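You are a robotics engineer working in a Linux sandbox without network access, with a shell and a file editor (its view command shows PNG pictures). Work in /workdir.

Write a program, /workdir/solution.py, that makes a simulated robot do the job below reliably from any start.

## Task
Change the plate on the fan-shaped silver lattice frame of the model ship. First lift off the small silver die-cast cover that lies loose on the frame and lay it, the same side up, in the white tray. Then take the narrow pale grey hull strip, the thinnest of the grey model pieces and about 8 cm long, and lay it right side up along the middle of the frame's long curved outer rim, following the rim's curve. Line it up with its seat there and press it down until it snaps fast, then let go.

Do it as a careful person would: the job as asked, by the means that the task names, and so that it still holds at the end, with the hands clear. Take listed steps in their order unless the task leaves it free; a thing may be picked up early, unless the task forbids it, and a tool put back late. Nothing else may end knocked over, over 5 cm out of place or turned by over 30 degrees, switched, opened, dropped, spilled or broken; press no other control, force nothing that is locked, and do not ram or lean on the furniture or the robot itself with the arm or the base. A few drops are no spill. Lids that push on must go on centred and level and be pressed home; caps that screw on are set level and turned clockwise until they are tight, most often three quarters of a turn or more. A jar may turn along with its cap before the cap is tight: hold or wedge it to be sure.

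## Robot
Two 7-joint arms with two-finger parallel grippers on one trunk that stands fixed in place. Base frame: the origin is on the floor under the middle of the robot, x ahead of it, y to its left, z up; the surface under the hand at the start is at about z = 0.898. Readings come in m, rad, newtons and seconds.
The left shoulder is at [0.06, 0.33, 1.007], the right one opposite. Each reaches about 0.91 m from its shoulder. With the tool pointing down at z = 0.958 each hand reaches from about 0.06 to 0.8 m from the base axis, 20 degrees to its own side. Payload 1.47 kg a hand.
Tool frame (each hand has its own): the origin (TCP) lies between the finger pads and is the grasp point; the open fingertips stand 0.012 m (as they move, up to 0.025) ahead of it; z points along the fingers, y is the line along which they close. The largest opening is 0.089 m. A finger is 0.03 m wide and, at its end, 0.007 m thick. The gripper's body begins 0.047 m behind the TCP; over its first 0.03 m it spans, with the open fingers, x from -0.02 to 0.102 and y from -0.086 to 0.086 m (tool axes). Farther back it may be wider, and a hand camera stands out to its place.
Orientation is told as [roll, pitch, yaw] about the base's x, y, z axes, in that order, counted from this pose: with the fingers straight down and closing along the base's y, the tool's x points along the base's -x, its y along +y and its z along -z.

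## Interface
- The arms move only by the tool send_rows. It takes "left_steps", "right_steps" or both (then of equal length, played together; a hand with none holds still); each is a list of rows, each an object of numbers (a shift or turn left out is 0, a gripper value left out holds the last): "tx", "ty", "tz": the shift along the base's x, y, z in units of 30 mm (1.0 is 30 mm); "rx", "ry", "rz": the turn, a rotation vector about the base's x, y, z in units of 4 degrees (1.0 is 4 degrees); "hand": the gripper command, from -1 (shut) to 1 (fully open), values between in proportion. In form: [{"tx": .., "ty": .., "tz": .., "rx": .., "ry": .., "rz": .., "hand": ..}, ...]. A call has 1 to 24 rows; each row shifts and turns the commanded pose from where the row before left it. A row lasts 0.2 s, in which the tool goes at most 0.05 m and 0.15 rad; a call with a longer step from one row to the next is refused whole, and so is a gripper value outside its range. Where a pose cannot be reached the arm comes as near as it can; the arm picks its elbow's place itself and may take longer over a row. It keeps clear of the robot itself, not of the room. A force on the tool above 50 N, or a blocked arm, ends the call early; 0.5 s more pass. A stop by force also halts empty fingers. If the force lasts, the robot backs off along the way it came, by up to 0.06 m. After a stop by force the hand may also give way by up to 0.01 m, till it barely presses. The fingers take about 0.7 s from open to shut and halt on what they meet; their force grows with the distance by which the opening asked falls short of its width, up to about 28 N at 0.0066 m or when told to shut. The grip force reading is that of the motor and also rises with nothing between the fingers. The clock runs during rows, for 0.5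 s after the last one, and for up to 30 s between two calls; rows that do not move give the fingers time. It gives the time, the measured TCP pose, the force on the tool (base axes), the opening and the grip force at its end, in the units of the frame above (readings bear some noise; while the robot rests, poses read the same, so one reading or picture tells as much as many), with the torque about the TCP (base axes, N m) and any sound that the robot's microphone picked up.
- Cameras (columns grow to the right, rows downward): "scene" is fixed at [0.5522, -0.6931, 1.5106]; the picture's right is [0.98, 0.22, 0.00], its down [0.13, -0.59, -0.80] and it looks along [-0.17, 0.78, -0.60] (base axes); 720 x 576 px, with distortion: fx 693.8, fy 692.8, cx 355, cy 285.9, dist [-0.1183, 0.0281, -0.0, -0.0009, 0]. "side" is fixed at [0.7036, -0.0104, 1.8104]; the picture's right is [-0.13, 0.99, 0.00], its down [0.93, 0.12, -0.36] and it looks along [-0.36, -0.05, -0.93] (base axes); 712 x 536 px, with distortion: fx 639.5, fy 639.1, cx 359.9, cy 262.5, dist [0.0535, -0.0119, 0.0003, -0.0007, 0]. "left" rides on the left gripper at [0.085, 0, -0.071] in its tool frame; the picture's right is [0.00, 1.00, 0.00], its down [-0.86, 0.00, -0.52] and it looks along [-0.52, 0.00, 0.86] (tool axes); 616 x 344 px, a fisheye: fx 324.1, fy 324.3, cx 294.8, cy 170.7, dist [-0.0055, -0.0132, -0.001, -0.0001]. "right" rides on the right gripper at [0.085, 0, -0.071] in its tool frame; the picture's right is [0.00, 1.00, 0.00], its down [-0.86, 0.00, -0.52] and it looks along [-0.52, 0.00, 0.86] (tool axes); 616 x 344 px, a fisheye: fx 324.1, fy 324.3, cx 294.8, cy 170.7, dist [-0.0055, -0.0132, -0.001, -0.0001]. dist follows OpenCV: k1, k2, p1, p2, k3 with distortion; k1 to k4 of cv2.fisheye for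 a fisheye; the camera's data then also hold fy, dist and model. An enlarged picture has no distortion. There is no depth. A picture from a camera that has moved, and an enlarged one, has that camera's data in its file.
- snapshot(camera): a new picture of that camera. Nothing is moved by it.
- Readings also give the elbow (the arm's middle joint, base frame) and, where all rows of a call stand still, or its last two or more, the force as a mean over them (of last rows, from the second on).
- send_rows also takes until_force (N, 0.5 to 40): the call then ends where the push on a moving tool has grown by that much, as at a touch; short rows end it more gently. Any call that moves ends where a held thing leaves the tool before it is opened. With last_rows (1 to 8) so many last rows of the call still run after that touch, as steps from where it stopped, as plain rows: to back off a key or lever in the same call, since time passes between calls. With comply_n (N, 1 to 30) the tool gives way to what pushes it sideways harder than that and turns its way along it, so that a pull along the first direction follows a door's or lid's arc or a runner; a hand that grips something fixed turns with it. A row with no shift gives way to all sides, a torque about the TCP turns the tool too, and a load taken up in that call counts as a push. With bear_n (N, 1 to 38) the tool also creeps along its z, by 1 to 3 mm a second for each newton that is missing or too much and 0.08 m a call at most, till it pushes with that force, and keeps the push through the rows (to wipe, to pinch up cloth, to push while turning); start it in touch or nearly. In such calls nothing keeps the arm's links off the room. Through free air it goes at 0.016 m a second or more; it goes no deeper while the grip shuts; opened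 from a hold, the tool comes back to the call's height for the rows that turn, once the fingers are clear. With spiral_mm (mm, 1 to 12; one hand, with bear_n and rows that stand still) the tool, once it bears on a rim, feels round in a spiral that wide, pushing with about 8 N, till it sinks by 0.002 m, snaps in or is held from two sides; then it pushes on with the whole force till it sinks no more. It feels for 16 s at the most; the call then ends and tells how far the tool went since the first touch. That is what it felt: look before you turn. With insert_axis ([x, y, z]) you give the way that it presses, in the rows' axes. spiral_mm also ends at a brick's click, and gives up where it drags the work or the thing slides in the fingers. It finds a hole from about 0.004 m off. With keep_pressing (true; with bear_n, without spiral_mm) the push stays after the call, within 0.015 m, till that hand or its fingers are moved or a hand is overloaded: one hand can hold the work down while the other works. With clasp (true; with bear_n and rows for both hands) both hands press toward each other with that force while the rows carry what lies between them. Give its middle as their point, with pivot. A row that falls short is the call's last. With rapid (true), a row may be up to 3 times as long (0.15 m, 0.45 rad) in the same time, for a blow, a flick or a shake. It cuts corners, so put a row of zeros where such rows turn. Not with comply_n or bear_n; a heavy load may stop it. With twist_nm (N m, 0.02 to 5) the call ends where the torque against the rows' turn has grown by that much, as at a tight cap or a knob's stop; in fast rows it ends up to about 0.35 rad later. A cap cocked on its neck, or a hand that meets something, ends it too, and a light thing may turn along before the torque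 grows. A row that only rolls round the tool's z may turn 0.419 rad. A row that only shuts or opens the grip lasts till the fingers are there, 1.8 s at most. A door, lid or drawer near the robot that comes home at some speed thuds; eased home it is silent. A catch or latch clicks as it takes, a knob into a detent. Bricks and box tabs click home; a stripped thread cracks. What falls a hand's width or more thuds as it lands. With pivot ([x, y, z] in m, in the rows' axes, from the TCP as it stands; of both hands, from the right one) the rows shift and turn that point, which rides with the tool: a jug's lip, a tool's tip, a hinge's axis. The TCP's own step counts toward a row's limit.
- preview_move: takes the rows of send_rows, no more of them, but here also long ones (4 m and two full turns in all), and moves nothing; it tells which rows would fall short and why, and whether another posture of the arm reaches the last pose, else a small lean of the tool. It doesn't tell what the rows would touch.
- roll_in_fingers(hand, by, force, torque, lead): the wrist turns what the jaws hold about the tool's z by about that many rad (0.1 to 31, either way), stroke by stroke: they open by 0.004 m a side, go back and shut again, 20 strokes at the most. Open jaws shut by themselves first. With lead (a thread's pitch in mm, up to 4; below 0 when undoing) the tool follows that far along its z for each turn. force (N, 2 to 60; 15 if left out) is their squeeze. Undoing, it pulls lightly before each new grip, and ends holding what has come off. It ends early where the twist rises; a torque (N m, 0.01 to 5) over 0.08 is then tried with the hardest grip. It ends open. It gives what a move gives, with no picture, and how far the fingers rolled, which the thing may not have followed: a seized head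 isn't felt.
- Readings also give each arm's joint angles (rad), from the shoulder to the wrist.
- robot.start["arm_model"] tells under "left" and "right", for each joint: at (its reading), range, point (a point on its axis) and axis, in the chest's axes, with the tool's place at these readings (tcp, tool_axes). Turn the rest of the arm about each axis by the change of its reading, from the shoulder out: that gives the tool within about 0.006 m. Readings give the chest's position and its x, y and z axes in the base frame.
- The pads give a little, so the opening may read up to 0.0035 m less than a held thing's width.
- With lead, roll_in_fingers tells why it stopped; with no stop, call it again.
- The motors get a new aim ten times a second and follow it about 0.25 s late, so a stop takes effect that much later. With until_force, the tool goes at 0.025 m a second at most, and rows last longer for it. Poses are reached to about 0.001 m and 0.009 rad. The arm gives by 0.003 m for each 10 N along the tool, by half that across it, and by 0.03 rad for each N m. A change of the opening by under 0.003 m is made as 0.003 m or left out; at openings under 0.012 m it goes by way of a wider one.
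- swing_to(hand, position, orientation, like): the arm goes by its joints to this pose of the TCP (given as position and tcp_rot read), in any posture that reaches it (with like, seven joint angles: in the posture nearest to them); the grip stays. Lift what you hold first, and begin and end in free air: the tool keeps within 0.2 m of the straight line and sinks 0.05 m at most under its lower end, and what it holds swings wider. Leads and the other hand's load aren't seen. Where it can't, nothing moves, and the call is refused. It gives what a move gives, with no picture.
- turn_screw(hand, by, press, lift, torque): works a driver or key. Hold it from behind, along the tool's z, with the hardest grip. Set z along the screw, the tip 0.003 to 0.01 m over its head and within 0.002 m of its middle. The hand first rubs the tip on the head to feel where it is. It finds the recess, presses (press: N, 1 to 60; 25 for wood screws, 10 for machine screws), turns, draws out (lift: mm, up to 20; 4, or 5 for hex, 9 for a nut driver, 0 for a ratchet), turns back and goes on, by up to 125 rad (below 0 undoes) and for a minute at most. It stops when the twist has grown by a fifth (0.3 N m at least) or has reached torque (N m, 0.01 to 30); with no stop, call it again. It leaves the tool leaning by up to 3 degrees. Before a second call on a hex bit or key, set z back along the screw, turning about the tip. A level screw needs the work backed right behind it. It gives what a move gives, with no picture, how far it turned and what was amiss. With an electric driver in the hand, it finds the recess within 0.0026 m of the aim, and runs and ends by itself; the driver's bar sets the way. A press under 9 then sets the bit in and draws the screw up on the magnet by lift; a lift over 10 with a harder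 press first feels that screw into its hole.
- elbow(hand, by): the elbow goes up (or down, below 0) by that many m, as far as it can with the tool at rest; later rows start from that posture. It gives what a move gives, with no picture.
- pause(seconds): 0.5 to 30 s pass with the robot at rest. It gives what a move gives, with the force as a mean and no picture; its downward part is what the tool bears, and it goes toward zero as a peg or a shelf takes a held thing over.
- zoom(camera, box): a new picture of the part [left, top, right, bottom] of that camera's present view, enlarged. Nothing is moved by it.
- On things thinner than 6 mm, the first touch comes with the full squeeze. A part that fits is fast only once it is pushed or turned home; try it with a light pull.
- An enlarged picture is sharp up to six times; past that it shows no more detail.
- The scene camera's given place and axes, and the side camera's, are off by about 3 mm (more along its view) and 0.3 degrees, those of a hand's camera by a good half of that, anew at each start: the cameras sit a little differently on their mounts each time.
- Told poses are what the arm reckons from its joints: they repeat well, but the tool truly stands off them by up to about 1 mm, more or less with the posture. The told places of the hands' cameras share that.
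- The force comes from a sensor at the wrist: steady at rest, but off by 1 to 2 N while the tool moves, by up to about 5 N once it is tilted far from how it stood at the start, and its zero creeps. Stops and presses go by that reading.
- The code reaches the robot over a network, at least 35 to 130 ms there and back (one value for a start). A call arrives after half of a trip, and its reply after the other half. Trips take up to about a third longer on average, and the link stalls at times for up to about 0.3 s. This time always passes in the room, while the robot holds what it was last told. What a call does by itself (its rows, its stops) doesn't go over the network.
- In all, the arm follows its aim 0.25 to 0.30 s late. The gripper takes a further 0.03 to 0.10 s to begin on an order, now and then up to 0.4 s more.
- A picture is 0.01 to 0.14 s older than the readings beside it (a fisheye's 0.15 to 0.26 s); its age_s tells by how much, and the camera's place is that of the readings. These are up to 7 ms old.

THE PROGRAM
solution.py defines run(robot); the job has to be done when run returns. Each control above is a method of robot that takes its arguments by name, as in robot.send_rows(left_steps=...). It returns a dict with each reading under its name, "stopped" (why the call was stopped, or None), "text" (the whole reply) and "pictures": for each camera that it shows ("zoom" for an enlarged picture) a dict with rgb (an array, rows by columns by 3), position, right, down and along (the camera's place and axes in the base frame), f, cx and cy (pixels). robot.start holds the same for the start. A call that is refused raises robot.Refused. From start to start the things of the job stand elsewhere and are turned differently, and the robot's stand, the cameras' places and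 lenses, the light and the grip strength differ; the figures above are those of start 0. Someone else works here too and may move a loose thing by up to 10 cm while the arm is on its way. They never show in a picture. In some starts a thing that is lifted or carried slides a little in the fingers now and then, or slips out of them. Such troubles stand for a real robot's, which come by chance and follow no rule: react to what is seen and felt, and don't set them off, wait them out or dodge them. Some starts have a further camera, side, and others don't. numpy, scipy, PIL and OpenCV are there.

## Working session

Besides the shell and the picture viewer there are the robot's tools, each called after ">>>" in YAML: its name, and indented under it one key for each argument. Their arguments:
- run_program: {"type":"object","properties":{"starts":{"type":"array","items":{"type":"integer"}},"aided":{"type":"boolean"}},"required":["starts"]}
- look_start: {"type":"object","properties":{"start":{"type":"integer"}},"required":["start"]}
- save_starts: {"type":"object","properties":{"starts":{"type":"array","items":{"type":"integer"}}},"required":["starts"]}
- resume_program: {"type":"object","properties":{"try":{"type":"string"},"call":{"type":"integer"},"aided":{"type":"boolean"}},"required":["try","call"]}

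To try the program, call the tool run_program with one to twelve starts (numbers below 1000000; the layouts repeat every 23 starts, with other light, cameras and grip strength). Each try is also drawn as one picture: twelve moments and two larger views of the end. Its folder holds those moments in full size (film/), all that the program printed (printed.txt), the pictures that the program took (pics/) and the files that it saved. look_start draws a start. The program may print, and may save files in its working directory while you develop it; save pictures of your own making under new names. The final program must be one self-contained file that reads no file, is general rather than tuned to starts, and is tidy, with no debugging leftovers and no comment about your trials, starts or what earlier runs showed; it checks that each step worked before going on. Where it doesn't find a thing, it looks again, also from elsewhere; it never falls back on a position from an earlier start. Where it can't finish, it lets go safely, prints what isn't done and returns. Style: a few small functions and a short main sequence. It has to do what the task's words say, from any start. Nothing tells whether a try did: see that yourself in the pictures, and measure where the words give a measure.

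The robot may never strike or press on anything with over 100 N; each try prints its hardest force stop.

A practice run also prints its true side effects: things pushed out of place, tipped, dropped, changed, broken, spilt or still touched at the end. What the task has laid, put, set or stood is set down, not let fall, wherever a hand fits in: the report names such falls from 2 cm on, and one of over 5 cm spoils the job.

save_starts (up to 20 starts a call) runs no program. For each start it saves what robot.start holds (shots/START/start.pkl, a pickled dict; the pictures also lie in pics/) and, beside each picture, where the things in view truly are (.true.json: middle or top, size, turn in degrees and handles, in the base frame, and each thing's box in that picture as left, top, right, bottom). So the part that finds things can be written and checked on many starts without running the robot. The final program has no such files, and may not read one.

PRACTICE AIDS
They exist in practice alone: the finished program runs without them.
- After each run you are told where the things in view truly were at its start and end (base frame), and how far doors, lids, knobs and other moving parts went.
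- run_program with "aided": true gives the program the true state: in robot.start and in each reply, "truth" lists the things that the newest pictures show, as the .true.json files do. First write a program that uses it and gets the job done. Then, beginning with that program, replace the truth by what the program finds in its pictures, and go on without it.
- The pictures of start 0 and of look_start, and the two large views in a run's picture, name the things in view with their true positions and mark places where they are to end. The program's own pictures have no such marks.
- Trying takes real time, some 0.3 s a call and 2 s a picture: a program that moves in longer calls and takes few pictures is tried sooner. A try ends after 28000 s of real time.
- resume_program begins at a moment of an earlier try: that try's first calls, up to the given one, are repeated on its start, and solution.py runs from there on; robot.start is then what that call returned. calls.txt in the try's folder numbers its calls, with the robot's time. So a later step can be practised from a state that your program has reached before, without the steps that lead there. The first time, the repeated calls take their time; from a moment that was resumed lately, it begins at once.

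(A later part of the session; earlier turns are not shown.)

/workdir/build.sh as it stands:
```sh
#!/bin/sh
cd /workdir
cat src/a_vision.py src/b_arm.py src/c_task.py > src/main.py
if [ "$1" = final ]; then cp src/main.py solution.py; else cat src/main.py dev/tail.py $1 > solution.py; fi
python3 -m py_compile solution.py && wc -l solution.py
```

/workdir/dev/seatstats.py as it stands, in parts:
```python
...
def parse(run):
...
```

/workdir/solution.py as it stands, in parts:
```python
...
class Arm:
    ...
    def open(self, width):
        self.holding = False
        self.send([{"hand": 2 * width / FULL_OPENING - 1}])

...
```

>>> run_program:
  starts: [79,80,72,73,27,30,7,1,95,103]
  aided: true

```text
start 79: the program ran to its end; ended at 155 s after 102 calls; force stops 0; side effects: none; picture: runs/078_start79/film.png
truly, at the start (base frame, m): die-cast hull cover middle [0.458, -0.051, 0.912], turned -90.0 degrees; parts tray top [0.67, 0.0, 0.903], turned -90.0 degrees; metal ship frame middle [0.427, -0.05, 0.903], turned -90.0 degrees; narrow hull strip middle [0.399, 0.198, 0.899], turned -90.0 degrees; strip of black tape middle [0.599, -0.161, 0.9], turned -90.0 degrees; nipper handle middle [0.661, -0.177, 0.904], turned to -0.0 degrees (shut 0.0, open 16.0); tweezers middle [0.646, 0.13, 0.905], turned -21.0 degrees; parts tray middle [0.67, 0.0, 0.91], turned -90.0 degrees; tweezers leg middle [0.641, 0.138, 0.905], turned to -0.0 degrees (shut 0.0, open 5.0); computer mouse middle [0.661, -0.287, 0.918], turned -78.0 degrees; phone middle [0.645, 0.293, 0.906], turned -96.0 degrees; sprue nippers middle [0.707, -0.18, 0.904], turned -106.0 degrees; cable clip middle [0.607, 0.405, 0.906], turned -62.0 degrees; remote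 number 7 key middle [0.707, 0.231, 0.917], slid to -0.0 (shut 0.0, open 0.001); remote number 6 key middle [0.711, 0.207, 0.917], slid to -0.0 (shut 0.0, open 0.001); measuring cup middle [0.714, 0.16, 0.916], turned -90.0 degrees
truly, at the end (base frame, m): die-cast hull cover middle [0.672, 0.005, 0.909], turned 89.0 degrees; parts tray top [0.67, 0.0, 0.903], turned -90.0 degrees; metal ship frame middle [0.427, -0.05, 0.903], turned -90.0 degrees; model holder stand middle [0.61, -0.442, 0.93], turned -90.0 degrees; pipette middle [0.593, 0.508, 0.905], turned 8.0 degrees; bridge deck middle [0.398, 0.713, 0.907], turned -90.0 degrees; black pigment tub middle [0.584, -0.589, 0.922], turned -90.0 degrees; cable clip middle [0.607, 0.405, 0.906], turned -62.0 degrees; white charging plug middle [0.577, 0.569, 0.9], turned 180.0 degrees; work light key middle [0.623, 0.543, 0.936], slid to -0.0 (shut 0.0, open 0.001); mixing cup middle [0.631, 0.49, 0.92], turned -50.0 degrees; hand drill grip middle [0.647, -0.441, 0.914], turned -86.0 degrees; pocket work light middle [0.643, 0.538, 0.915], turned -90.0 degrees; lamp remote key middle [0.663, 0.443, 0.922], slid to -0.0 (shut 0.0, open 0.001); work light dimmer key middle [0.667, 0.543, 0.936], slid to -0.0 (shut 0.0, open 0.001); pink sanding stick middle [0.651, -0.385, 0.902], turned -28.0 degrees
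truly, parts that move: nipper handle turns from 0 (shut) to 16 (open) degrees: -0 at the start, -0 to -0 on the way, -0 at the end; tweezers leg turns from 0 (shut) to 5 (open) degrees: -0 at the start, -0 to -0 on the way, -0 at the end; remote number 7 key slides from 0 (shut) to 1 (open) mm: -0 at the start, -0 to -0 on the way, -0 at the end; remote number 6 key slides from 0 (shut) to 1 (open) mm: -0 at the start, -0 to -0 on the way, -0 at the end; remote number 5 key slides from 0 (shut) to 1 (open) mm: -0 at the start, -0 to -0 on the way, -0 at the end; starboard frame screw turns from 0 (shut) to 3240 (open) degrees: -0 at the start, -0 to -0 on the way, 0 at the end; port frame screw turns from 0 (shut) to 3240 (open) degrees: -0 at the start, -0 to -0 on the way, 0 at the end; remote number 9 key slides from 0 (shut) to 1 (open) mm: -0 at the start, -0 to -0 on the way, -0 at the end
slips 1 short 0

start 80: the program ran to its end; ended at 153 s after 101 calls; force stops 0; side effects: none; picture: runs/078_start80/film.png
truly, at the start (base frame, m): die-cast hull cover middle [0.421, -0.169, 0.912], turned -90.0 degrees; parts tray top [0.67, -0.05, 0.903], turned -90.0 degrees; metal ship frame middle [0.39, -0.168, 0.903], turned -90.0 degrees; starboard frame screw middle [0.309, -0.212, 0.913], turned to -0.0 degrees (shut 0.0, open 3240.0); port frame screw middle [0.309, -0.124, 0.913], turned to -0.0 degrees (shut 0.0, open 3240.0); strip of black tape middle [0.599, -0.211, 0.9], turned -90.0 degrees; narrow hull strip middle [0.399, 0.148, 0.899], turned -90.0 degrees; computer mouse middle [0.661, -0.337, 0.918], turned -78.0 degrees; nipper handle middle [0.661, -0.227, 0.904], turned to -0.0 degrees (shut 0.0, open 16.0);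 model holder stand middle [0.61, -0.492, 0.93], turned -90.0 degrees; window insert middle [0.649, -0.402, 0.901], turned -19.0 degrees; window insert middle [0.659, -0.403, 0.901], turned -7.0 degrees; pink sanding stick middle [0.651, -0.435, 0.902], turned -28.0 degrees; window insert middle [0.669, -0.408, 0.901], turned -63.0 degrees; window insert middle [0.676, -0.398, 0.901], turned -86.0 degrees; window insert middle [0.684, -0.388, 0.901], turned -40.0 degrees
truly, at the end (base frame, m): die-cast hull cover middle [0.666, -0.041, 0.909], turned -90.0 degrees; parts tray top [0.67, -0.05, 0.903], turned -90.0 degrees; metal ship frame middle [0.389, -0.168, 0.903], turned -90.0 degrees; bridge deck middle [0.398, 0.663, 0.907], turned -90.0 degrees; starboard frame screw middle [0.309, -0.212, 0.913], turned to 0.0 degrees (shut 0.0, open 3240.0); model holder stand middle [0.61, -0.492, 0.93], turned -90.0 degrees; pipette middle [0.593, 0.458, 0.905], turned 8.0 degrees; white charging plug middle [0.577, 0.519, 0.9], turned 180.0 degrees; work light key middle [0.623, 0.493, 0.936], slid to -0.0 (shut 0.0, open 0.001); mixing cup middle [0.631, 0.44, 0.92], turned -50.0 degrees; cable clip middle [0.607, 0.355, 0.906], turned -62.0 degrees; black pigment tub middle [0.584, -0.639, 0.922], turned -90.0 degrees; pocket work light middle [0.643, 0.488, 0.915], turned -90.0 degrees; hand drill grip middle [0.647, -0.491, 0.914], turned -86.0 degrees; narrow hull strip middle [0.475, -0.17, 0.909], turned -90.0 degrees; work light dimmer key middle [0.667, 0.493, 0.936], slid to -0.0 (shut 0.0, open 0.001)
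truly, parts that move: starboard frame screw turns from 0 (shut) to 3240 (open) degrees: -0 at the start, -0 to -0 on the way, 0 at the end; port frame screw turns from 0 (shut) to 3240 (open) degrees: -0 at the start, -0 to -0 on the way, 0 at the end; nipper handle turns from 0 (shut) to 16 (open) degrees: -0 at the start, -0 to -0 on the way, -0 at the end; work light key slides from 0 (shut) to 1 (open) mm: -0 at the start, -0 to -0 on the way, -0 at the end; tweezers leg turns from 0 (shut) to 5 (open) degrees: -0 at the start, -0 to -0 on the way, -0 at the end; work light dimmer key slides from 0 (shut) to 1 (open) mm: -0 at the start, -0 to -0 on the way, -0 at the end; torch button slides from 0 (shut) to 2 (open) mm: -0 at the start, -0 to -0 on the way, -0 at the end; remote number 9 key slides from 0 (shut) to 1 (open) mm: -0 at the start, -0 to -0 on the way, -0 at the end
slips 1 short 1

start 72: the program ran to its end; ended at 556 s after 345 calls; force stops 0; side effects: none; picture: runs/078_start72/film.png
truly, at the start (base frame, m): die-cast hull cover middle [0.511, -0.101, 0.912], turned -90.0 degrees; parts tray top [0.72, -0.05, 0.903], turned -90.0 degrees; metal ship frame middle [0.48, -0.1, 0.903], turned -90.0 degrees; narrow hull strip middle [0.449, 0.148, 0.899], turned -90.0 degrees; strip of black tape middle [0.649, -0.211, 0.9], turned -90.0 degrees; tweezers middle [0.696, 0.08, 0.905], turned -21.0 degrees; tweezers leg middle [0.691, 0.088, 0.905], turned to -0.0 degrees (shut 0.0, open 5.0); phone middle [0.695, 0.243, 0.906], turned -96.0 degrees; cable clip middle [0.657, 0.355, 0.906], turned -62.0 degrees; nipper handle middle [0.711, -0.227, 0.904], turned to -0.0 degrees (shut 0.0, open 16.0); remote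 number 9 key middle [0.751, 0.16, 0.917], slid to -0.0 (shut 0.0, open 0.001); remote number 8 key middle [0.754, 0.17, 0.917], slid to -0.0 (shut 0.0, open 0.001); remote number 7 key middle [0.757, 0.181, 0.917], slid to -0.0 (shut 0.0, open 0.001); parts tray middle [0.72, -0.05, 0.91], turned -90.0 degrees; remote number 6 key middle [0.761, 0.157, 0.917], slid to -0.0 (shut 0.0, open 0.001)
truly, at the end (base frame, m): die-cast hull cover middle [0.717, -0.052, 0.909], turned 90.0 degrees; parts tray top [0.72, -0.05, 0.903], turned -90.0 degrees; metal ship frame middle [0.48, -0.1, 0.903], turned -90.0 degrees; bridge deck middle [0.448, 0.663, 0.907], turned -90.0 degrees; model holder stand middle [0.66, -0.492, 0.93], turned -90.0 degrees; pipette middle [0.643, 0.458, 0.905], turned 8.0 degrees; white charging plug middle [0.627, 0.519, 0.9], turned 180.0 degrees; work light key middle [0.673, 0.493, 0.936], slid to -0.0 (shut 0.0, open 0.001); cable clip middle [0.657, 0.355, 0.906], turned -62.0 degrees; mixing cup middle [0.681, 0.44, 0.92], turned -50.0 degrees; black pigment tub middle [0.634, -0.639, 0.922], turned -90.0 degrees; water bottle cap middle [0.45, 0.86, 1.051], turned -90.0 degrees; pocket work light middle [0.693, 0.488, 0.915], turned -90.0 degrees; hand drill grip middle [0.697, -0.491, 0.914], turned -86.0 degrees
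truly, parts that move: tweezers leg turns from 0 (shut) to 5 (open) degrees: -0 at the start, -0 to -0 on the way, -0 at the end; nipper handle turns from 0 (shut) to 16 (open) degrees: -0 at the start, -0 to -0 on the way, -0 at the end; remote number 9 key slides from 0 (shut) to 1 (open) mm: -0 at the start, -0 to -0 on the way, -0 at the end; remote number 8 key slides from 0 (shut) to 1 (open) mm: -0 at the start, -0 to -0 on the way, -0 at the end; remote number 7 key slides from 0 (shut) to 1 (open) mm: -0 at the start, -0 to -0 on the way, -0 at the end; remote number 6 key slides from 0 (shut) to 1 (open) mm: -0 at the start, -0 to -0 on the way, -0 at the end; work light key slides from 0 (shut) to 1 (open) mm: -0 at the start, -0 to -0 on the way, -0 at the end; port frame screw turns from 0 (shut) to 3240 (open) degrees: -0 at the start, -0 to -0 on the way, 0 at the end
slips 5 short 1

start 73: the program ran to its end; ended at 129 s after 76 calls; force stops 0; side effects: none; picture: runs/078_start73/film.png
truly, at the start (base frame, m): die-cast hull cover middle [0.421, -0.161, 0.912], turned -90.0 degrees; parts tray top [0.67, 0.0, 0.903], turned -90.0 degrees; metal ship frame middle [0.39, -0.16, 0.903], turned -90.0 degrees; port frame screw middle [0.309, -0.116, 0.913], turned to -0.0 degrees (shut 0.0, open 3240.0); starboard frame screw middle [0.309, -0.204, 0.913], turned to -0.0 degrees (shut 0.0, open 3240.0); narrow hull strip middle [0.399, 0.198, 0.899], turned -90.0 degrees; strip of black tape middle [0.599, -0.161, 0.9], turned -90.0 degrees; tweezers middle [0.646, 0.13, 0.905], turned -21.0 degrees; tweezers leg middle [0.641, 0.138, 0.905], turned to -0.0 degrees (shut 0.0, open 5.0); nipper handle middle [0.661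, -0.177, 0.904], turned to -0.0 degrees (shut 0.0, open 16.0); parts tray middle [0.67, 0.0, 0.91], turned -90.0 degrees; computer mouse middle [0.661, -0.287, 0.918], turned -78.0 degrees; phone middle [0.645, 0.293, 0.906], turned -96.0 degrees; remote number 9 key middle [0.701, 0.21, 0.917], slid to -0.0 (shut 0.0, open 0.001); measuring cup middle [0.714, 0.16, 0.916], turned -90.0 degrees; remote number 8 key middle [0.704, 0.22, 0.917], slid to -0.0 (shut 0.0, open 0.001)
truly, at the end (base frame, m): die-cast hull cover middle [0.67, -0.002, 0.909], turned 89.0 degrees; parts tray top [0.67, 0.0, 0.903], turned -90.0 degrees; metal ship frame middle [0.39, -0.16, 0.903], turned -90.0 degrees; starboard frame screw middle [0.309, -0.204, 0.913], turned to 0.0 degrees (shut 0.0, open 3240.0); model holder stand middle [0.61, -0.442, 0.93], turned -90.0 degrees; pipette middle [0.593, 0.508, 0.905], turned 8.0 degrees; bridge deck middle [0.398, 0.713, 0.907], turned -90.0 degrees; black pigment tub middle [0.584, -0.589, 0.922], turned -90.0 degrees; cable clip middle [0.607, 0.405, 0.906], turned -62.0 degrees; white charging plug middle [0.577, 0.569, 0.9], turned 180.0 degrees; work light key middle [0.623, 0.543, 0.936], slid to -0.0 (shut 0.0, open 0.001); mixing cup middle [0.631, 0.49, 0.92], turned -50.0 degrees; hand drill grip middle [0.647, -0.441, 0.914], turned -86.0 degrees; pocket work light middle [0.643, 0.538, 0.915], turned -90.0 degrees; lamp remote key middle [0.663, 0.443, 0.922], slid to -0.0 (shut 0.0, open 0.001); narrow hull strip middle [0.476, -0.162, 0.909], turned -90.0 degrees
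truly, parts that move: port frame screw turns from 0 (shut) to 3240 (open) degrees: -0 at the start, -0 to -0 on the way, 0 at the end; starboard frame screw turns from 0 (shut) to 3240 (open) degrees: -0 at the start, -0 to -0 on the way, 0 at the end; tweezers leg turns from 0 (shut) to 5 (open) degrees: -0 at the start, -0 to -0 on the way, -0 at the end; nipper handle turns from 0 (shut) to 16 (open) degrees: -0 at the start, -0 to -0 on the way, -0 at the end; remote number 9 key slides from 0 (shut) to 1 (open) mm: -0 at the start, -0 to -0 on the way, -0 at the end; remote number 8 key slides from 0 (shut) to 1 (open) mm: -0 at the start, -0 to -0 on the way, -0 at the end; work light key slides from 0 (shut) to 1 (open) mm: -0 at the start, -0 to -0 on the way, -0 at the end; remote number 3 key slides from 0 (shut) to 1 (open) mm: -0 at the start, -0 to -0 on the way, -0 at the end
slips 0 short 0

start 27: the program ran to its end; ended at 598 s after 356 calls; force stops 0; side effects: none; picture: runs/078_start27/film.png
truly, at the start (base frame, m): die-cast hull cover middle [0.421, -0.161, 0.912], turned -90.0 degrees; parts tray top [0.67, 0.0, 0.903], turned -90.0 degrees; metal ship frame middle [0.39, -0.16, 0.903], turned -90.0 degrees; narrow hull strip middle [0.399, 0.198, 0.899], turned -90.0 degrees; strip of black tape middle [0.599, -0.161, 0.9], turned -90.0 degrees; tweezers middle [0.646, 0.13, 0.905], turned -21.0 degrees; tweezers leg middle [0.641, 0.138, 0.905], turned to -0.0 degrees (shut 0.0, open 5.0); computer mouse middle [0.661, -0.287, 0.918], turned -78.0 degrees; phone middle [0.645, 0.293, 0.906], turned -96.0 degrees; nipper handle middle [0.661, -0.177, 0.904], turned to -0.0 degrees (shut 0.0, open 16.0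); model holder stand middle [0.61, -0.442, 0.93], turned -90.0 degrees; remote number 9 key middle [0.701, 0.211, 0.917], slid to -0.0 (shut 0.0, open 0.001); parts tray middle [0.67, 0.0, 0.91], turned -90.0 degrees
truly, at the end (base frame, m): die-cast hull cover middle [0.665, -0.004, 0.909], turned -92.0 degrees; parts tray top [0.67, 0.0, 0.903], turned -90.0 degrees; metal ship frame middle [0.389, -0.16, 0.903], turned -90.0 degrees; model holder stand middle [0.61, -0.442, 0.93], turned -90.0 degrees; pipette middle [0.593, 0.508, 0.905], turned 8.0 degrees; bridge deck middle [0.398, 0.713, 0.907], turned -90.0 degrees; black pigment tub middle [0.584, -0.589, 0.922], turned -90.0 degrees; cable clip middle [0.607, 0.405, 0.906], turned -62.0 degrees; white charging plug middle [0.576, 0.569, 0.9], turned 180.0 degrees; work light key middle [0.623, 0.543, 0.936], slid to -0.0 (shut 0.0, open 0.001); mixing cup middle [0.631, 0.491, 0.92], turned -50.0 degrees; hand drill grip middle [0.647, -0.441, 0.914], turned -86.0 degrees; pocket work light middle [0.643, 0.538, 0.915], turned -90.0 degrees; narrow hull strip middle [0.475, -0.162, 0.909], turned -90.0 degrees; pink sanding stick middle [0.651, -0.385, 0.902], turned -28.0 degrees; lamp remote middle [0.664, 0.439, 0.91], turned -99.0 degrees
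truly, parts that move: tweezers leg turns from 0 (shut) to 5 (open) degrees: -0 at the start, -0 to -0 on the way, -0 at the end; nipper handle turns from 0 (shut) to 16 (open) degrees: -0 at the start, -0 to -0 on the way, -0 at the end; remote number 9 key slides from 0 (shut) to 1 (open) mm: -0 at the start, -0 to -0 on the way, -0 at the end; starboard frame screw turns from 0 (shut) to 3240 (open) degrees: -0 at the start, -0 to -0 on the way, 0 at the end; port frame screw turns from 0 (shut) to 3240 (open) degrees: -0 at the start, -0 to -0 on the way, 0 at the end; remote channel down key slides from 0 (shut) to 1 (open) mm: -0 at the start, -0 to -0 on the way, -0 at the end; torch button slides from 0 (shut) to 2 (open) mm: -0 at the start, -0 to -0 on the way, -0 at the end; remote number 8 key slides from 0 (shut) to 1 (open) mm: -0 at the start, -0 to -0 on the way, -0 at the end
slips 8 short 0

start 30: the program ran to its end; ended at 226 s after 150 calls; force stops 0; side effects: none; picture: runs/078_start30/film.png
truly, at the start (base frame, m): die-cast hull cover middle [0.319, -0.151, 0.912], turned -90.0 degrees; parts tray top [0.62, -0.1, 0.903], turned -90.0 degrees; metal ship frame middle [0.288, -0.15, 0.903], turned -90.0 degrees; starboard frame screw middle [0.207, -0.194, 0.913], turned to -0.0 degrees (shut 0.0, open 3240.0); port frame screw middle [0.207, -0.106, 0.913], turned to -0.0 degrees (shut 0.0, open 3240.0); narrow hull strip middle [0.349, 0.098, 0.899], turned -90.0 degrees; strip of black tape middle [0.549, -0.261, 0.9], turned -90.0 degrees; tweezers middle [0.596, 0.03, 0.905], turned -21.0 degrees; tweezers leg middle [0.591, 0.038, 0.905], turned to -0.0 degrees (shut 0.0, open 5.0); phone middle [0.595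, 0.193, 0.906], turned -96.0 degrees; nipper handle middle [0.611, -0.277, 0.904], turned to -0.0 degrees (shut 0.0, open 16.0); remote number 9 key middle [0.651, 0.11, 0.917], slid to -0.0 (shut 0.0, open 0.001); parts tray middle [0.62, -0.1, 0.91], turned -90.0 degrees; remote number 8 key middle [0.654, 0.12, 0.917], slid to -0.0 (shut 0.0, open 0.001); remote number 7 key middle [0.657, 0.131, 0.917], slid to -0.0 (shut 0.0, open 0.001); cable clip middle [0.557, 0.305, 0.906], turned -62.0 degrees
truly, at the end (base frame, m): die-cast hull cover middle [0.622, -0.102, 0.909], turned -92.0 degrees; parts tray top [0.62, -0.1, 0.903], turned -90.0 degrees; metal ship frame middle [0.286, -0.15, 0.903], turned -90.0 degrees; bridge deck middle [0.348, 0.613, 0.907], turned -90.0 degrees; white charging plug middle [0.527, 0.469, 0.9], turned 180.0 degrees; work light key middle [0.573, 0.443, 0.936], slid to -0.0 (shut 0.0, open 0.001); pipette middle [0.543, 0.408, 0.905], turned 8.0 degrees; model holder stand middle [0.56, -0.542, 0.93], turned -90.0 degrees; mixing cup middle [0.581, 0.39, 0.92], turned -50.0 degrees; pocket work light middle [0.593, 0.438, 0.915], turned -90.0 degrees; cable clip middle [0.557, 0.305, 0.906], turned -62.0 degrees; water bottle cap middle [0.35, 0.81, 1.051], turned -90.0 degrees; hand drill grip middle [0.597, -0.541, 0.914], turned -86.0 degrees; small camera middle [0.607, 0.544, 0.922], turned -148.0 degrees; pink sanding stick middle [0.601, -0.485, 0.902], turned -28.0 degrees; computer mouse middle [0.611, -0.387, 0.918], turned -78.0 degrees
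truly, parts that move: starboard frame screw turns from 0 (shut) to 3240 (open) degrees: -0 at the start, -0 to -0 on the way, 0 at the end; port frame screw turns from 0 (shut) to 3240 (open) degrees: -0 at the start, -0 to -0 on the way, 0 at the end; tweezers leg turns from 0 (shut) to 5 (open) degrees: -0 at the start, -0 to -0 on the way, -0 at the end; nipper handle turns from 0 (shut) to 16 (open) degrees: -0 at the start, -0 to -0 on the way, -0 at the end; remote number 9 key slides from 0 (shut) to 1 (open) mm: -0 at the start, -0 to -0 on the way, -0 at the end; remote number 8 key slides from 0 (shut) to 1 (open) mm: -0 at the start, -0 to -0 on the way, -0 at the end; remote number 7 key slides from 0 (shut) to 1 (open) mm: -0 at the start, -0 to -0 on the way, -0 at the end; work light key slides from 0 (shut) to 1 (open) mm: -0 at the start, -0 to -0 on the way, -0 at the end
slips 2 short 0

start 7: the program ran to its end; ended at 335 s after 234 calls; force stops 0; side effects: none; picture: runs/078_start7/film.png
truly, at the start (base frame, m): die-cast hull cover middle [0.319, -0.151, 0.912], turned -90.0 degrees; parts tray top [0.62, -0.1, 0.903], turned -90.0 degrees; metal ship frame middle [0.288, -0.15, 0.903], turned -90.0 degrees; starboard frame screw middle [0.207, -0.194, 0.913], turned to -0.0 degrees (shut 0.0, open 3240.0); narrow hull strip middle [0.349, 0.098, 0.899], turned -90.0 degrees; strip of black tape middle [0.549, -0.261, 0.9], turned -90.0 degrees; port frame screw middle [0.207, -0.106, 0.913], turned to -0.0 degrees (shut 0.0, open 3240.0); nipper handle middle [0.611, -0.277, 0.904], turned to -0.0 degrees (shut 0.0, open 16.0); computer mouse middle [0.611, -0.387, 0.918], turned -78.0 degrees; tweezers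 leg middle [0.591, 0.038, 0.905], turned to -0.0 degrees (shut 0.0, open 5.0); tweezers middle [0.596, 0.03, 0.905], turned -21.0 degrees; phone middle [0.595, 0.193, 0.906], turned -96.0 degrees; window insert middle [0.599, -0.452, 0.901], turned -19.0 degrees; sprue nippers middle [0.657, -0.28, 0.904], turned -106.0 degrees; window insert middle [0.609, -0.453, 0.901], turned -7.0 degrees; model holder stand middle [0.56, -0.542, 0.93], turned -90.0 degrees
truly, at the end (base frame, m): die-cast hull cover middle [0.617, -0.096, 0.909], turned -92.0 degrees; parts tray top [0.62, -0.1, 0.903], turned -90.0 degrees; metal ship frame middle [0.286, -0.15, 0.903], turned -90.0 degrees; bridge deck middle [0.348, 0.613, 0.907], turned -90.0 degrees; white charging plug middle [0.527, 0.469, 0.9], turned 180.0 degrees; work light key middle [0.573, 0.443, 0.936], slid to -0.0 (shut 0.0, open 0.001); pipette middle [0.543, 0.408, 0.905], turned 8.0 degrees; model holder stand middle [0.56, -0.542, 0.93], turned -90.0 degrees; mixing cup middle [0.581, 0.39, 0.92], turned -50.0 degrees; pocket work light middle [0.593, 0.438, 0.915], turned -90.0 degrees; work light dimmer key middle [0.617, 0.443, 0.936], slid to -0.0 (shut 0.0, open 0.001); cable clip middle [0.557, 0.305, 0.906], turned -62.0 degrees; water bottle cap middle [0.35, 0.81, 1.051], turned -90.0 degrees; window insert middle [0.599, -0.452, 0.901], turned -19.0 degrees; small camera middle [0.607, 0.544, 0.922], turned -148.0 degrees; hand drill grip middle [0.597, -0.541, 0.914], turned -86.0 degrees
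truly, parts that move: starboard frame screw turns from 0 (shut) to 3240 (open) degrees: -0 at the start, -0 to -0 on the way, 0 at the end; port frame screw turns from 0 (shut) to 3240 (open) degrees: -0 at the start, -0 to -0 on the way, 0 at the end; nipper handle turns from 0 (shut) to 16 (open) degrees: -0 at the start, -0 to -0 on the way, -0 at the end; tweezers leg turns from 0 (shut) to 5 (open) degrees: -0 at the start, -0 to -0 on the way, -0 at the end; work light key slides from 0 (shut) to 1 (open) mm: -0 at the start, -0 to -0 on the way, -0 at the end; work light dimmer key slides from 0 (shut) to 1 (open) mm: -0 at the start, -0 to -0 on the way, -0 at the end; remote number 9 key slides from 0 (shut) to 1 (open) mm: -0 at the start, -0 to -0 on the way, -0 at the end; remote number 6 key slides from 0 (shut) to 1 (open) mm: -0 at the start, -0 to -0 on the way, -0 at the end
slips 3 short 0

start 1: the program ran to its end; ended at 128 s after 76 calls; force stops 0; side effects: none; picture: runs/078_start1/film.png
truly, at the start (base frame, m): die-cast hull cover middle [0.513, -0.051, 0.912], turned -90.0 degrees; parts tray top [0.72, 0.0, 0.903], turned -90.0 degrees; metal ship frame middle [0.482, -0.05, 0.903], turned -90.0 degrees; narrow hull strip middle [0.449, 0.198, 0.899], turned -90.0 degrees; starboard frame screw middle [0.401, -0.094, 0.913], turned to -0.0 degrees (shut 0.0, open 3240.0); phone middle [0.695, 0.293, 0.906], turned -96.0 degrees; tweezers middle [0.696, 0.13, 0.905], turned -21.0 degrees; tweezers leg middle [0.691, 0.138, 0.905], turned to -0.0 degrees (shut 0.0, open 5.0); strip of black tape middle [0.649, -0.161, 0.9], turned -90.0 degrees; cable clip middle [0.657, 0.405, 0.906], turned -62.0 degrees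; remote number 9 key middle [0.751, 0.21, 0.917], slid to -0.0 (shut 0.0, open 0.001); remote number 8 key middle [0.754, 0.22, 0.917], slid to -0.0 (shut 0.0, open 0.001); remote number 7 key middle [0.757, 0.231, 0.917], slid to -0.0 (shut 0.0, open 0.001); remote number 6 key middle [0.761, 0.207, 0.917], slid to -0.0 (shut 0.0, open 0.001); remote number 5 key middle [0.764, 0.217, 0.917], slid to -0.0 (shut 0.0, open 0.001); remote number 4 key middle [0.767, 0.227, 0.917], slid to -0.0 (shut 0.0, open 0.001)
truly, at the end (base frame, m): die-cast hull cover middle [0.713, 0.0, 0.909], turned -91.0 degrees; parts tray top [0.72, 0.0, 0.903], turned -90.0 degrees; metal ship frame middle [0.482, -0.05, 0.903], turned -90.0 degrees; bridge deck middle [0.448, 0.713, 0.907], turned -90.0 degrees; model holder stand middle [0.66, -0.442, 0.93], turned -90.0 degrees; pipette middle [0.643, 0.508, 0.905], turned 8.0 degrees; black pigment tub middle [0.634, -0.589, 0.922], turned -90.0 degrees; white charging plug middle [0.627, 0.569, 0.9], turned 180.0 degrees; cable clip middle [0.657, 0.405, 0.906], turned -62.0 degrees; work light key middle [0.673, 0.543, 0.936], slid to -0.0 (shut 0.0, open 0.001); mixing cup middle [0.681, 0.49, 0.92], turned -50.0 degrees; starboard frame screw middle [0.401, -0.094, 0.913], turned to 0.0 degrees (shut 0.0, open 3240.0); hand drill grip middle [0.697, -0.441, 0.914], turned -86.0 degrees
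truly, parts that move: starboard frame screw turns from 0 (shut) to 3240 (open) degrees: -0 at the start, -0 to -0 on the way, 0 at the end; tweezers leg turns from 0 (shut) to 5 (open) degrees: -0 at the start, -0 to -0 on the way, -0 at the end; remote number 9 key slides from 0 (shut) to 1 (open) mm: -0 at the start, -0 to -0 on the way, -0 at the end; remote number 8 key slides from 0 (shut) to 1 (open) mm: -0 at the start, -0 to -0 on the way, -0 at the end; remote number 7 key slides from 0 (shut) to 1 (open) mm: -0 at the start, -0 to -0 on the way, -0 at the end; remote number 6 key slides from 0 (shut) to 1 (open) mm: -0 at the start, -0 to -0 on the way, -0 at the end; remote number 5 key slides from 0 (shut) to 1 (open) mm: -0 at the start, -0 to -0 on the way, -0 at the end; remote number 4 key slides from 0 (shut) to 1 (open) mm: -0 at the start, -0 to -0 on the way, -0 at the end
slips 0 short 0

start 95: the program ran to its end; ended at 122 s after 70 calls; force stops 0; side effects: none; picture: runs/078_start95/film.png
truly, at the start (base frame, m): die-cast hull cover middle [0.511, -0.101, 0.912], turned -90.0 degrees; parts tray top [0.72, -0.05, 0.903], turned -90.0 degrees; metal ship frame middle [0.48, -0.1, 0.903], turned -90.0 degrees; narrow hull strip middle [0.449, 0.148, 0.899], turned -90.0 degrees; strip of black tape middle [0.649, -0.211, 0.9], turned -90.0 degrees; tweezers middle [0.696, 0.08, 0.905], turned -21.0 degrees; tweezers leg middle [0.691, 0.088, 0.905], turned to -0.0 degrees (shut 0.0, open 5.0); phone middle [0.695, 0.243, 0.906], turned -96.0 degrees; nipper handle middle [0.711, -0.227, 0.904], turned to -0.0 degrees (shut 0.0, open 16.0); remote number 9 key middle [0.751, 0.16, 0.917], slid to -0.0 (shut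 0.0, open 0.001); parts tray middle [0.72, -0.05, 0.91], turned -90.0 degrees; remote number 8 key middle [0.754, 0.17, 0.917], slid to -0.0 (shut 0.0, open 0.001); cable clip middle [0.657, 0.355, 0.906], turned -62.0 degrees; measuring cup middle [0.764, 0.11, 0.916], turned -90.0 degrees; remote number 6 key middle [0.761, 0.157, 0.917], slid to -0.0 (shut 0.0, open 0.001); remote number 7 key middle [0.757, 0.181, 0.917], slid to -0.0 (shut 0.0, open 0.001)
truly, at the end (base frame, m): die-cast hull cover middle [0.72, -0.047, 0.909], turned 90.0 degrees; parts tray top [0.72, -0.05, 0.903], turned -90.0 degrees; metal ship frame middle [0.48, -0.1, 0.903], turned -90.0 degrees; bridge deck middle [0.448, 0.663, 0.907], turned -90.0 degrees; model holder stand middle [0.66, -0.492, 0.93], turned -90.0 degrees; pipette middle [0.643, 0.458, 0.905], turned 8.0 degrees; white charging plug middle [0.627, 0.519, 0.9], turned 180.0 degrees; work light key middle [0.673, 0.493, 0.936], slid to -0.0 (shut 0.0, open 0.001); cable clip middle [0.657, 0.355, 0.906], turned -62.0 degrees; mixing cup middle [0.681, 0.44, 0.92], turned -50.0 degrees; black pigment tub middle [0.634, -0.639, 0.922], turned -90.0 degrees; water bottle cap middle [0.45, 0.86, 1.051], turned -90.0 degrees; pocket work light middle [0.693, 0.488, 0.915], turned -90.0 degrees; hand drill grip middle [0.697, -0.491, 0.914], turned -86.0 degrees
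truly, parts that move: tweezers leg turns from 0 (shut) to 5 (open) degrees: -0 at the start, -0 to -0 on the way, -0 at the end; nipper handle turns from 0 (shut) to 16 (open) degrees: -0 at the start, -0 to -0 on the way, -0 at the end; remote number 9 key slides from 0 (shut) to 1 (open) mm: -0 at the start, -0 to -0 on the way, -0 at the end; remote number 8 key slides from 0 (shut) to 1 (open) mm: -0 at the start, -0 to -0 on the way, -0 at the end; remote number 6 key slides from 0 (shut) to 1 (open) mm: -0 at the start, -0 to -0 on the way, -0 at the end; remote number 7 key slides from 0 (shut) to 1 (open) mm: -0 at the start, -0 to -0 on the way, -0 at the end; work light key slides from 0 (shut) to 1 (open) mm: -0 at the start, -0 to -0 on the way, -0 at the end; port frame screw turns from 0 (shut) to 3240 (open) degrees: -0 at the start, -0 to -0 on the way, 0 at the end
slips 0 short 0

start 103: the program ran to its end; ended at 133 s after 80 calls; force stops 0; side effects: none; picture: runs/078_start103/film.png
truly, at the start (base frame, m): die-cast hull cover middle [0.421, -0.169, 0.912], turned -90.0 degrees; parts tray top [0.67, -0.05, 0.903], turned -90.0 degrees; metal ship frame middle [0.39, -0.168, 0.903], turned -90.0 degrees; narrow hull strip middle [0.399, 0.148, 0.899], turned -90.0 degrees; tweezers middle [0.646, 0.08, 0.905], turned -21.0 degrees; tweezers leg middle [0.641, 0.088, 0.905], turned to -0.0 degrees (shut 0.0, open 5.0); strip of black tape middle [0.599, -0.211, 0.9], turned -90.0 degrees; phone middle [0.645, 0.243, 0.906], turned -96.0 degrees; parts tray middle [0.67, -0.05, 0.91], turned -90.0 degrees; remote number 9 key middle [0.701, 0.16, 0.917], slid to -0.0 (shut 0.0, open 0.001); measuring cup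 middle [0.714, 0.11, 0.916], turned -90.0 degrees; remote number 8 key middle [0.704, 0.17, 0.917], slid to -0.0 (shut 0.0, open 0.001); remote number 6 key middle [0.711, 0.157, 0.917], slid to -0.0 (shut 0.0, open 0.001); remote number 5 key middle [0.714, 0.167, 0.917], slid to -0.0 (shut 0.0, open 0.001); wooden stick middle [0.723, 0.127, 0.911], turned 141.0 degrees; remote number 3 key middle [0.721, 0.154, 0.917], slid to -0.0 (shut 0.0, open 0.001)
truly, at the end (base frame, m): die-cast hull cover middle [0.67, -0.048, 0.909], turned 90.0 degrees; parts tray top [0.67, -0.05, 0.903], turned -90.0 degrees; metal ship frame middle [0.389, -0.168, 0.903], turned -90.0 degrees; bridge deck middle [0.398, 0.663, 0.907], turned -90.0 degrees; starboard frame screw middle [0.308, -0.212, 0.913], turned to 0.0 degrees (shut 0.0, open 3240.0); model holder stand middle [0.61, -0.492, 0.93], turned -90.0 degrees; pipette middle [0.593, 0.458, 0.905], turned 8.0 degrees; white charging plug middle [0.577, 0.519, 0.9], turned 180.0 degrees; work light key middle [0.623, 0.493, 0.936], slid to -0.0 (shut 0.0, open 0.001); mixing cup middle [0.631, 0.44, 0.92], turned -50.0 degrees; cable clip middle [0.607, 0.355, 0.906], turned -62.0 degrees; black pigment tub middle [0.584, -0.639, 0.922], turned -90.0 degrees; pocket work light middle [0.643, 0.488, 0.915], turned -90.0 degrees; hand drill grip middle [0.647, -0.491, 0.914], turned -86.0 degrees; narrow hull strip middle [0.475, -0.17, 0.909], turned -89.0 degrees; pink sanding stick middle [0.651, -0.435, 0.902], turned -28.0 degrees
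truly, parts that move: tweezers leg turns from 0 (shut) to 5 (open) degrees: -0 at the start, -0 to -0 on the way, -0 at the end; remote number 9 key slides from 0 (shut) to 1 (open) mm: -0 at the start, -0 to -0 on the way, -0 at the end; remote number 8 key slides from 0 (shut) to 1 (open) mm: -0 at the start, -0 to -0 on the way, -0 at the end; remote number 6 key slides from 0 (shut) to 1 (open) mm: -0 at the start, -0 to -0 on the way, -0 at the end; remote number 5 key slides from 0 (shut) to 1 (open) mm: -0 at the start, -0 to -0 on the way, -0 at the end; remote number 3 key slides from 0 (shut) to 1 (open) mm: -0 at the start, -0 to -0 on the way, -0 at the end; work light key slides from 0 (shut) to 1 (open) mm: -0 at the start, -0 to -0 on the way, -0 at the end; nipper handle turns from 0 (shut) to 16 (open) degrees: -0 at the start, -0 to -0 on the way, -0 at the end
slips 0 short 0
```

```bash
cd /workdir; for s in 79 80 72 73 27 30 7 1 95 103; do python3 dev/rounds.py 078_start$s | tail -2 | cut -c1-160 | tr '\n' ';'; echo " <- $s"; done; grep -h -B2 SHORT runs/078_start80/log.txt runs/078_start72/log.txt | cut -c1-260; grep -l "Not done" runs/078_*/log.txt
```

```text
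73 L (399,198,1|-90,0) z-0 op9.6 12s snap ;end (513,-52,11|-89,0); <- 79
72 R (399,148,1|-90,0) z0 op9.7 13s snap ;end (475,-170,11|-90,0); <- 80
317 R (446,131,1|-94,0) z-1 op9.5 11s snap ;end (566,-103,11|-90,0); <- 72
52 R (399,198,1|-90,0) z-1 op9.6 12s snap ;end (476,-162,11|-90,0); <- 73
329 R (403,192,1|-90,0) z-1 op9.5 12s snap ;end (475,-162,11|-90,0); <- 27
122 R (352,67,1|-91,0) z-0 op9.6 10s snap ;end (372,-152,11|-90,0); <- 30
208 R (350,108,1|89,0) z-0 op9.6 14s snap ;end (372,-151,11|-89,0); <- 7
49 L (449,198,1|-90,0) z-0 op9.5 12s snap ;end (568,-52,11|-89,0); <- 1
45 R (449,148,1|-90,0) z-0 op9.5 12s snap ;end (566,-101,11|-90,0); <- 95
52 R (399,148,1|-90,0) z-1 op9.6 12s snap ;end (475,-170,11|-89,0); <- 103
      fit strip (478.7 -165.3 910.6 | 0.14 0.05 -0.17) -> (478.8 -166.5 910.6 | 0.14 0.05 0.06) 1.00
100 149.6 R send<follow n=12  p=[360.0, -389.6, 1129.1] rot=[-0.5, 0.1, -18.6] F=[0.2, 0.4, 0.1] op=24.0 g=0  
      SHORT out of reach, approached as far as the arm can: row 10 (row 10: joint 3, 7 at its end (1 is at the shoulder); short by 0.016 m and 0.07 rad) right joi [2.826, 0.552, -3.058, 2.079, 0.037, 1.618, -3.06]
--
101 171.8 R send<follow n=24  p=[357.1, -350.7, 1126.8] rot=[0.2, 0.0, -55.7] F=[0.1, -0.4, -0.3] op=17.9 g=0  
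102 173.6 R send<follow n=7  p=[341.7, -408.0, 1151.8] rot=[-0.2, 0.0, -23.2] F=[0.2, -0.6, 0.1] op=17.9 g=0  
      SHORT out of reach, approached as far as the arm can: row 5 (row 5: joint 3, 7 at its end (1 is at the shoulder); short by 0.015 m and 0.122 rad) right join [2.742, 0.576, -3.058, 2.026, 0.044, 1.689, -3.061]
```

```bash
cd /workdir && ./build.sh final && cp -r src src_v7 && grep -n -i "truth\|open(\"\|open('\|pickle\|print\|start [0-9]\|debug\|TODO\|trial" solution.py; awk 'length>120' solution.py | wc -l; python3 -m pyflakes solution.py 2>&1 | head; python3 - <<'EOF'
import ast,re
s=open('/workdir/solution.py').read(); t=ast.parse(s)
names=[n.name for n in ast.walk(t) if isinstance(n,(ast.FunctionDef,ast.ClassDef))]+[x.id for n in t.body if isinstance(n,ast.Assign) for g in n.targets for x in ast.walk(g) if isinstance(x,ast.Name)]
print('unused:',[n for n in names if len(re.findall(r'\b%s\b'%n,s))<2])
EOF
ls runs | sed 's/.*start//' | sort -nu | tr '\n' ' '; sed -n '/^def find_again/,/^def bars_from/p;/^def mount_strip/,$p' solution.py; md5sum solution.py
```

```text
822 solution.py
820:        print(f"Not done: {' and '.join(name for _, name in steps)} ({trouble}).")
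0
python3.13: No module named pyflakes
unused: ['run']
0 1 2 3 4 5 6 7 8 9 10 23 24 25 26 27 28 29 30 31 32 33 34 45 46 47 48 51 53 57 69 70 71 72 73 74 75 76 77 78 79 80 92 93 94 95 96 97 98 99 100 101 102 103 def find_again(bench, arm, home):
    """Finds the strip after a hand left it. Out of sight, it may hang from a fingertip, so these dab the table."""
    last = arm.pose
    if (strip := search_strip(bench, last)) is not None:
        return strip
    arm.open(24 * MM)
    with suppress(Missed):
        arm.touch_down(at_height(arm.grip_pose(home), TABLE_Z + FINGER_LENGTH + 25 * MM), 20 * MM)
    arm.let_go()
    return bench.locate(STRIP, lambda: search_strip(bench, last))


def bars_from(strip, frame):
def mount_strip(bench):
    """Each round takes the strip as it lies: back from the frame to the table, over if upturned, else to its seat."""
    home, arm, gripped = bench.locate(STRIP, lambda: search_strip(bench, None)), None, True
    for _ in range(40):
        strip = find_again(bench, arm, home) if arm else home
        frame = bench.locate(FRAME)
        arm = bench.nearer_arm(strip, frame, home)
        try:
            strip, shape, bars = inspect_strip(bench, arm, strip, frame)
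            room = len(free_spots(bars)) / len(GRIP_SPOTS)
            if room == 0 and not gripped:
                drag_strip(arm, strip, bars)
                gripped = True
                continue
            gripped = False
            pick_strip(arm, strip, bars, yaw_of(frame) - yaw_of(strip))
            gripped, held = True, np.linalg.inv(arm.pose) @ strip
            if room < 1 or arm.tips[2] > TABLE_Z + 2 * MM:
                arm.set_down(arm.grip_pose(home))
            elif shape is UPTURNED:
                side = np.sign((home - frame)[:3, 3] @ frame[:3, 1])
                rest = prop_on_spoke(arm, frame, side, held)
                arm = bench.nearer_arm(home)
                turn_over(arm, rest, pose_at(home[:3, 3], yaw_of(frame) + side * np.pi / 2))
            elif seat_strip(bench, arm, frame, held):
                return
        except Missed:
            arm.let_go()
            arm.open(FULL_OPENING)
            arm.hover(level(arm.pose), 0.12)
        if arm.snapped:
            break
    raise Unfinished("it is not seen to sit fast in its seat")


def run(robot):
    bench = Bench(robot)
    steps = [(move_cover, "laying the cover in the tray"), (mount_strip, "snapping the strip onto the rim")]
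    try:
        while steps:
            steps[0][0](bench)
            steps.pop(0)
    except (Unfinished, robot.Refused) as trouble:
        print(f"Not done: {' and '.join(name for _, name in steps)} ({trouble}).")
    for arm in bench.arms:
        arm.park()
e8274fe1126dbfe14fb36d4da9fe7466  solution.py
```

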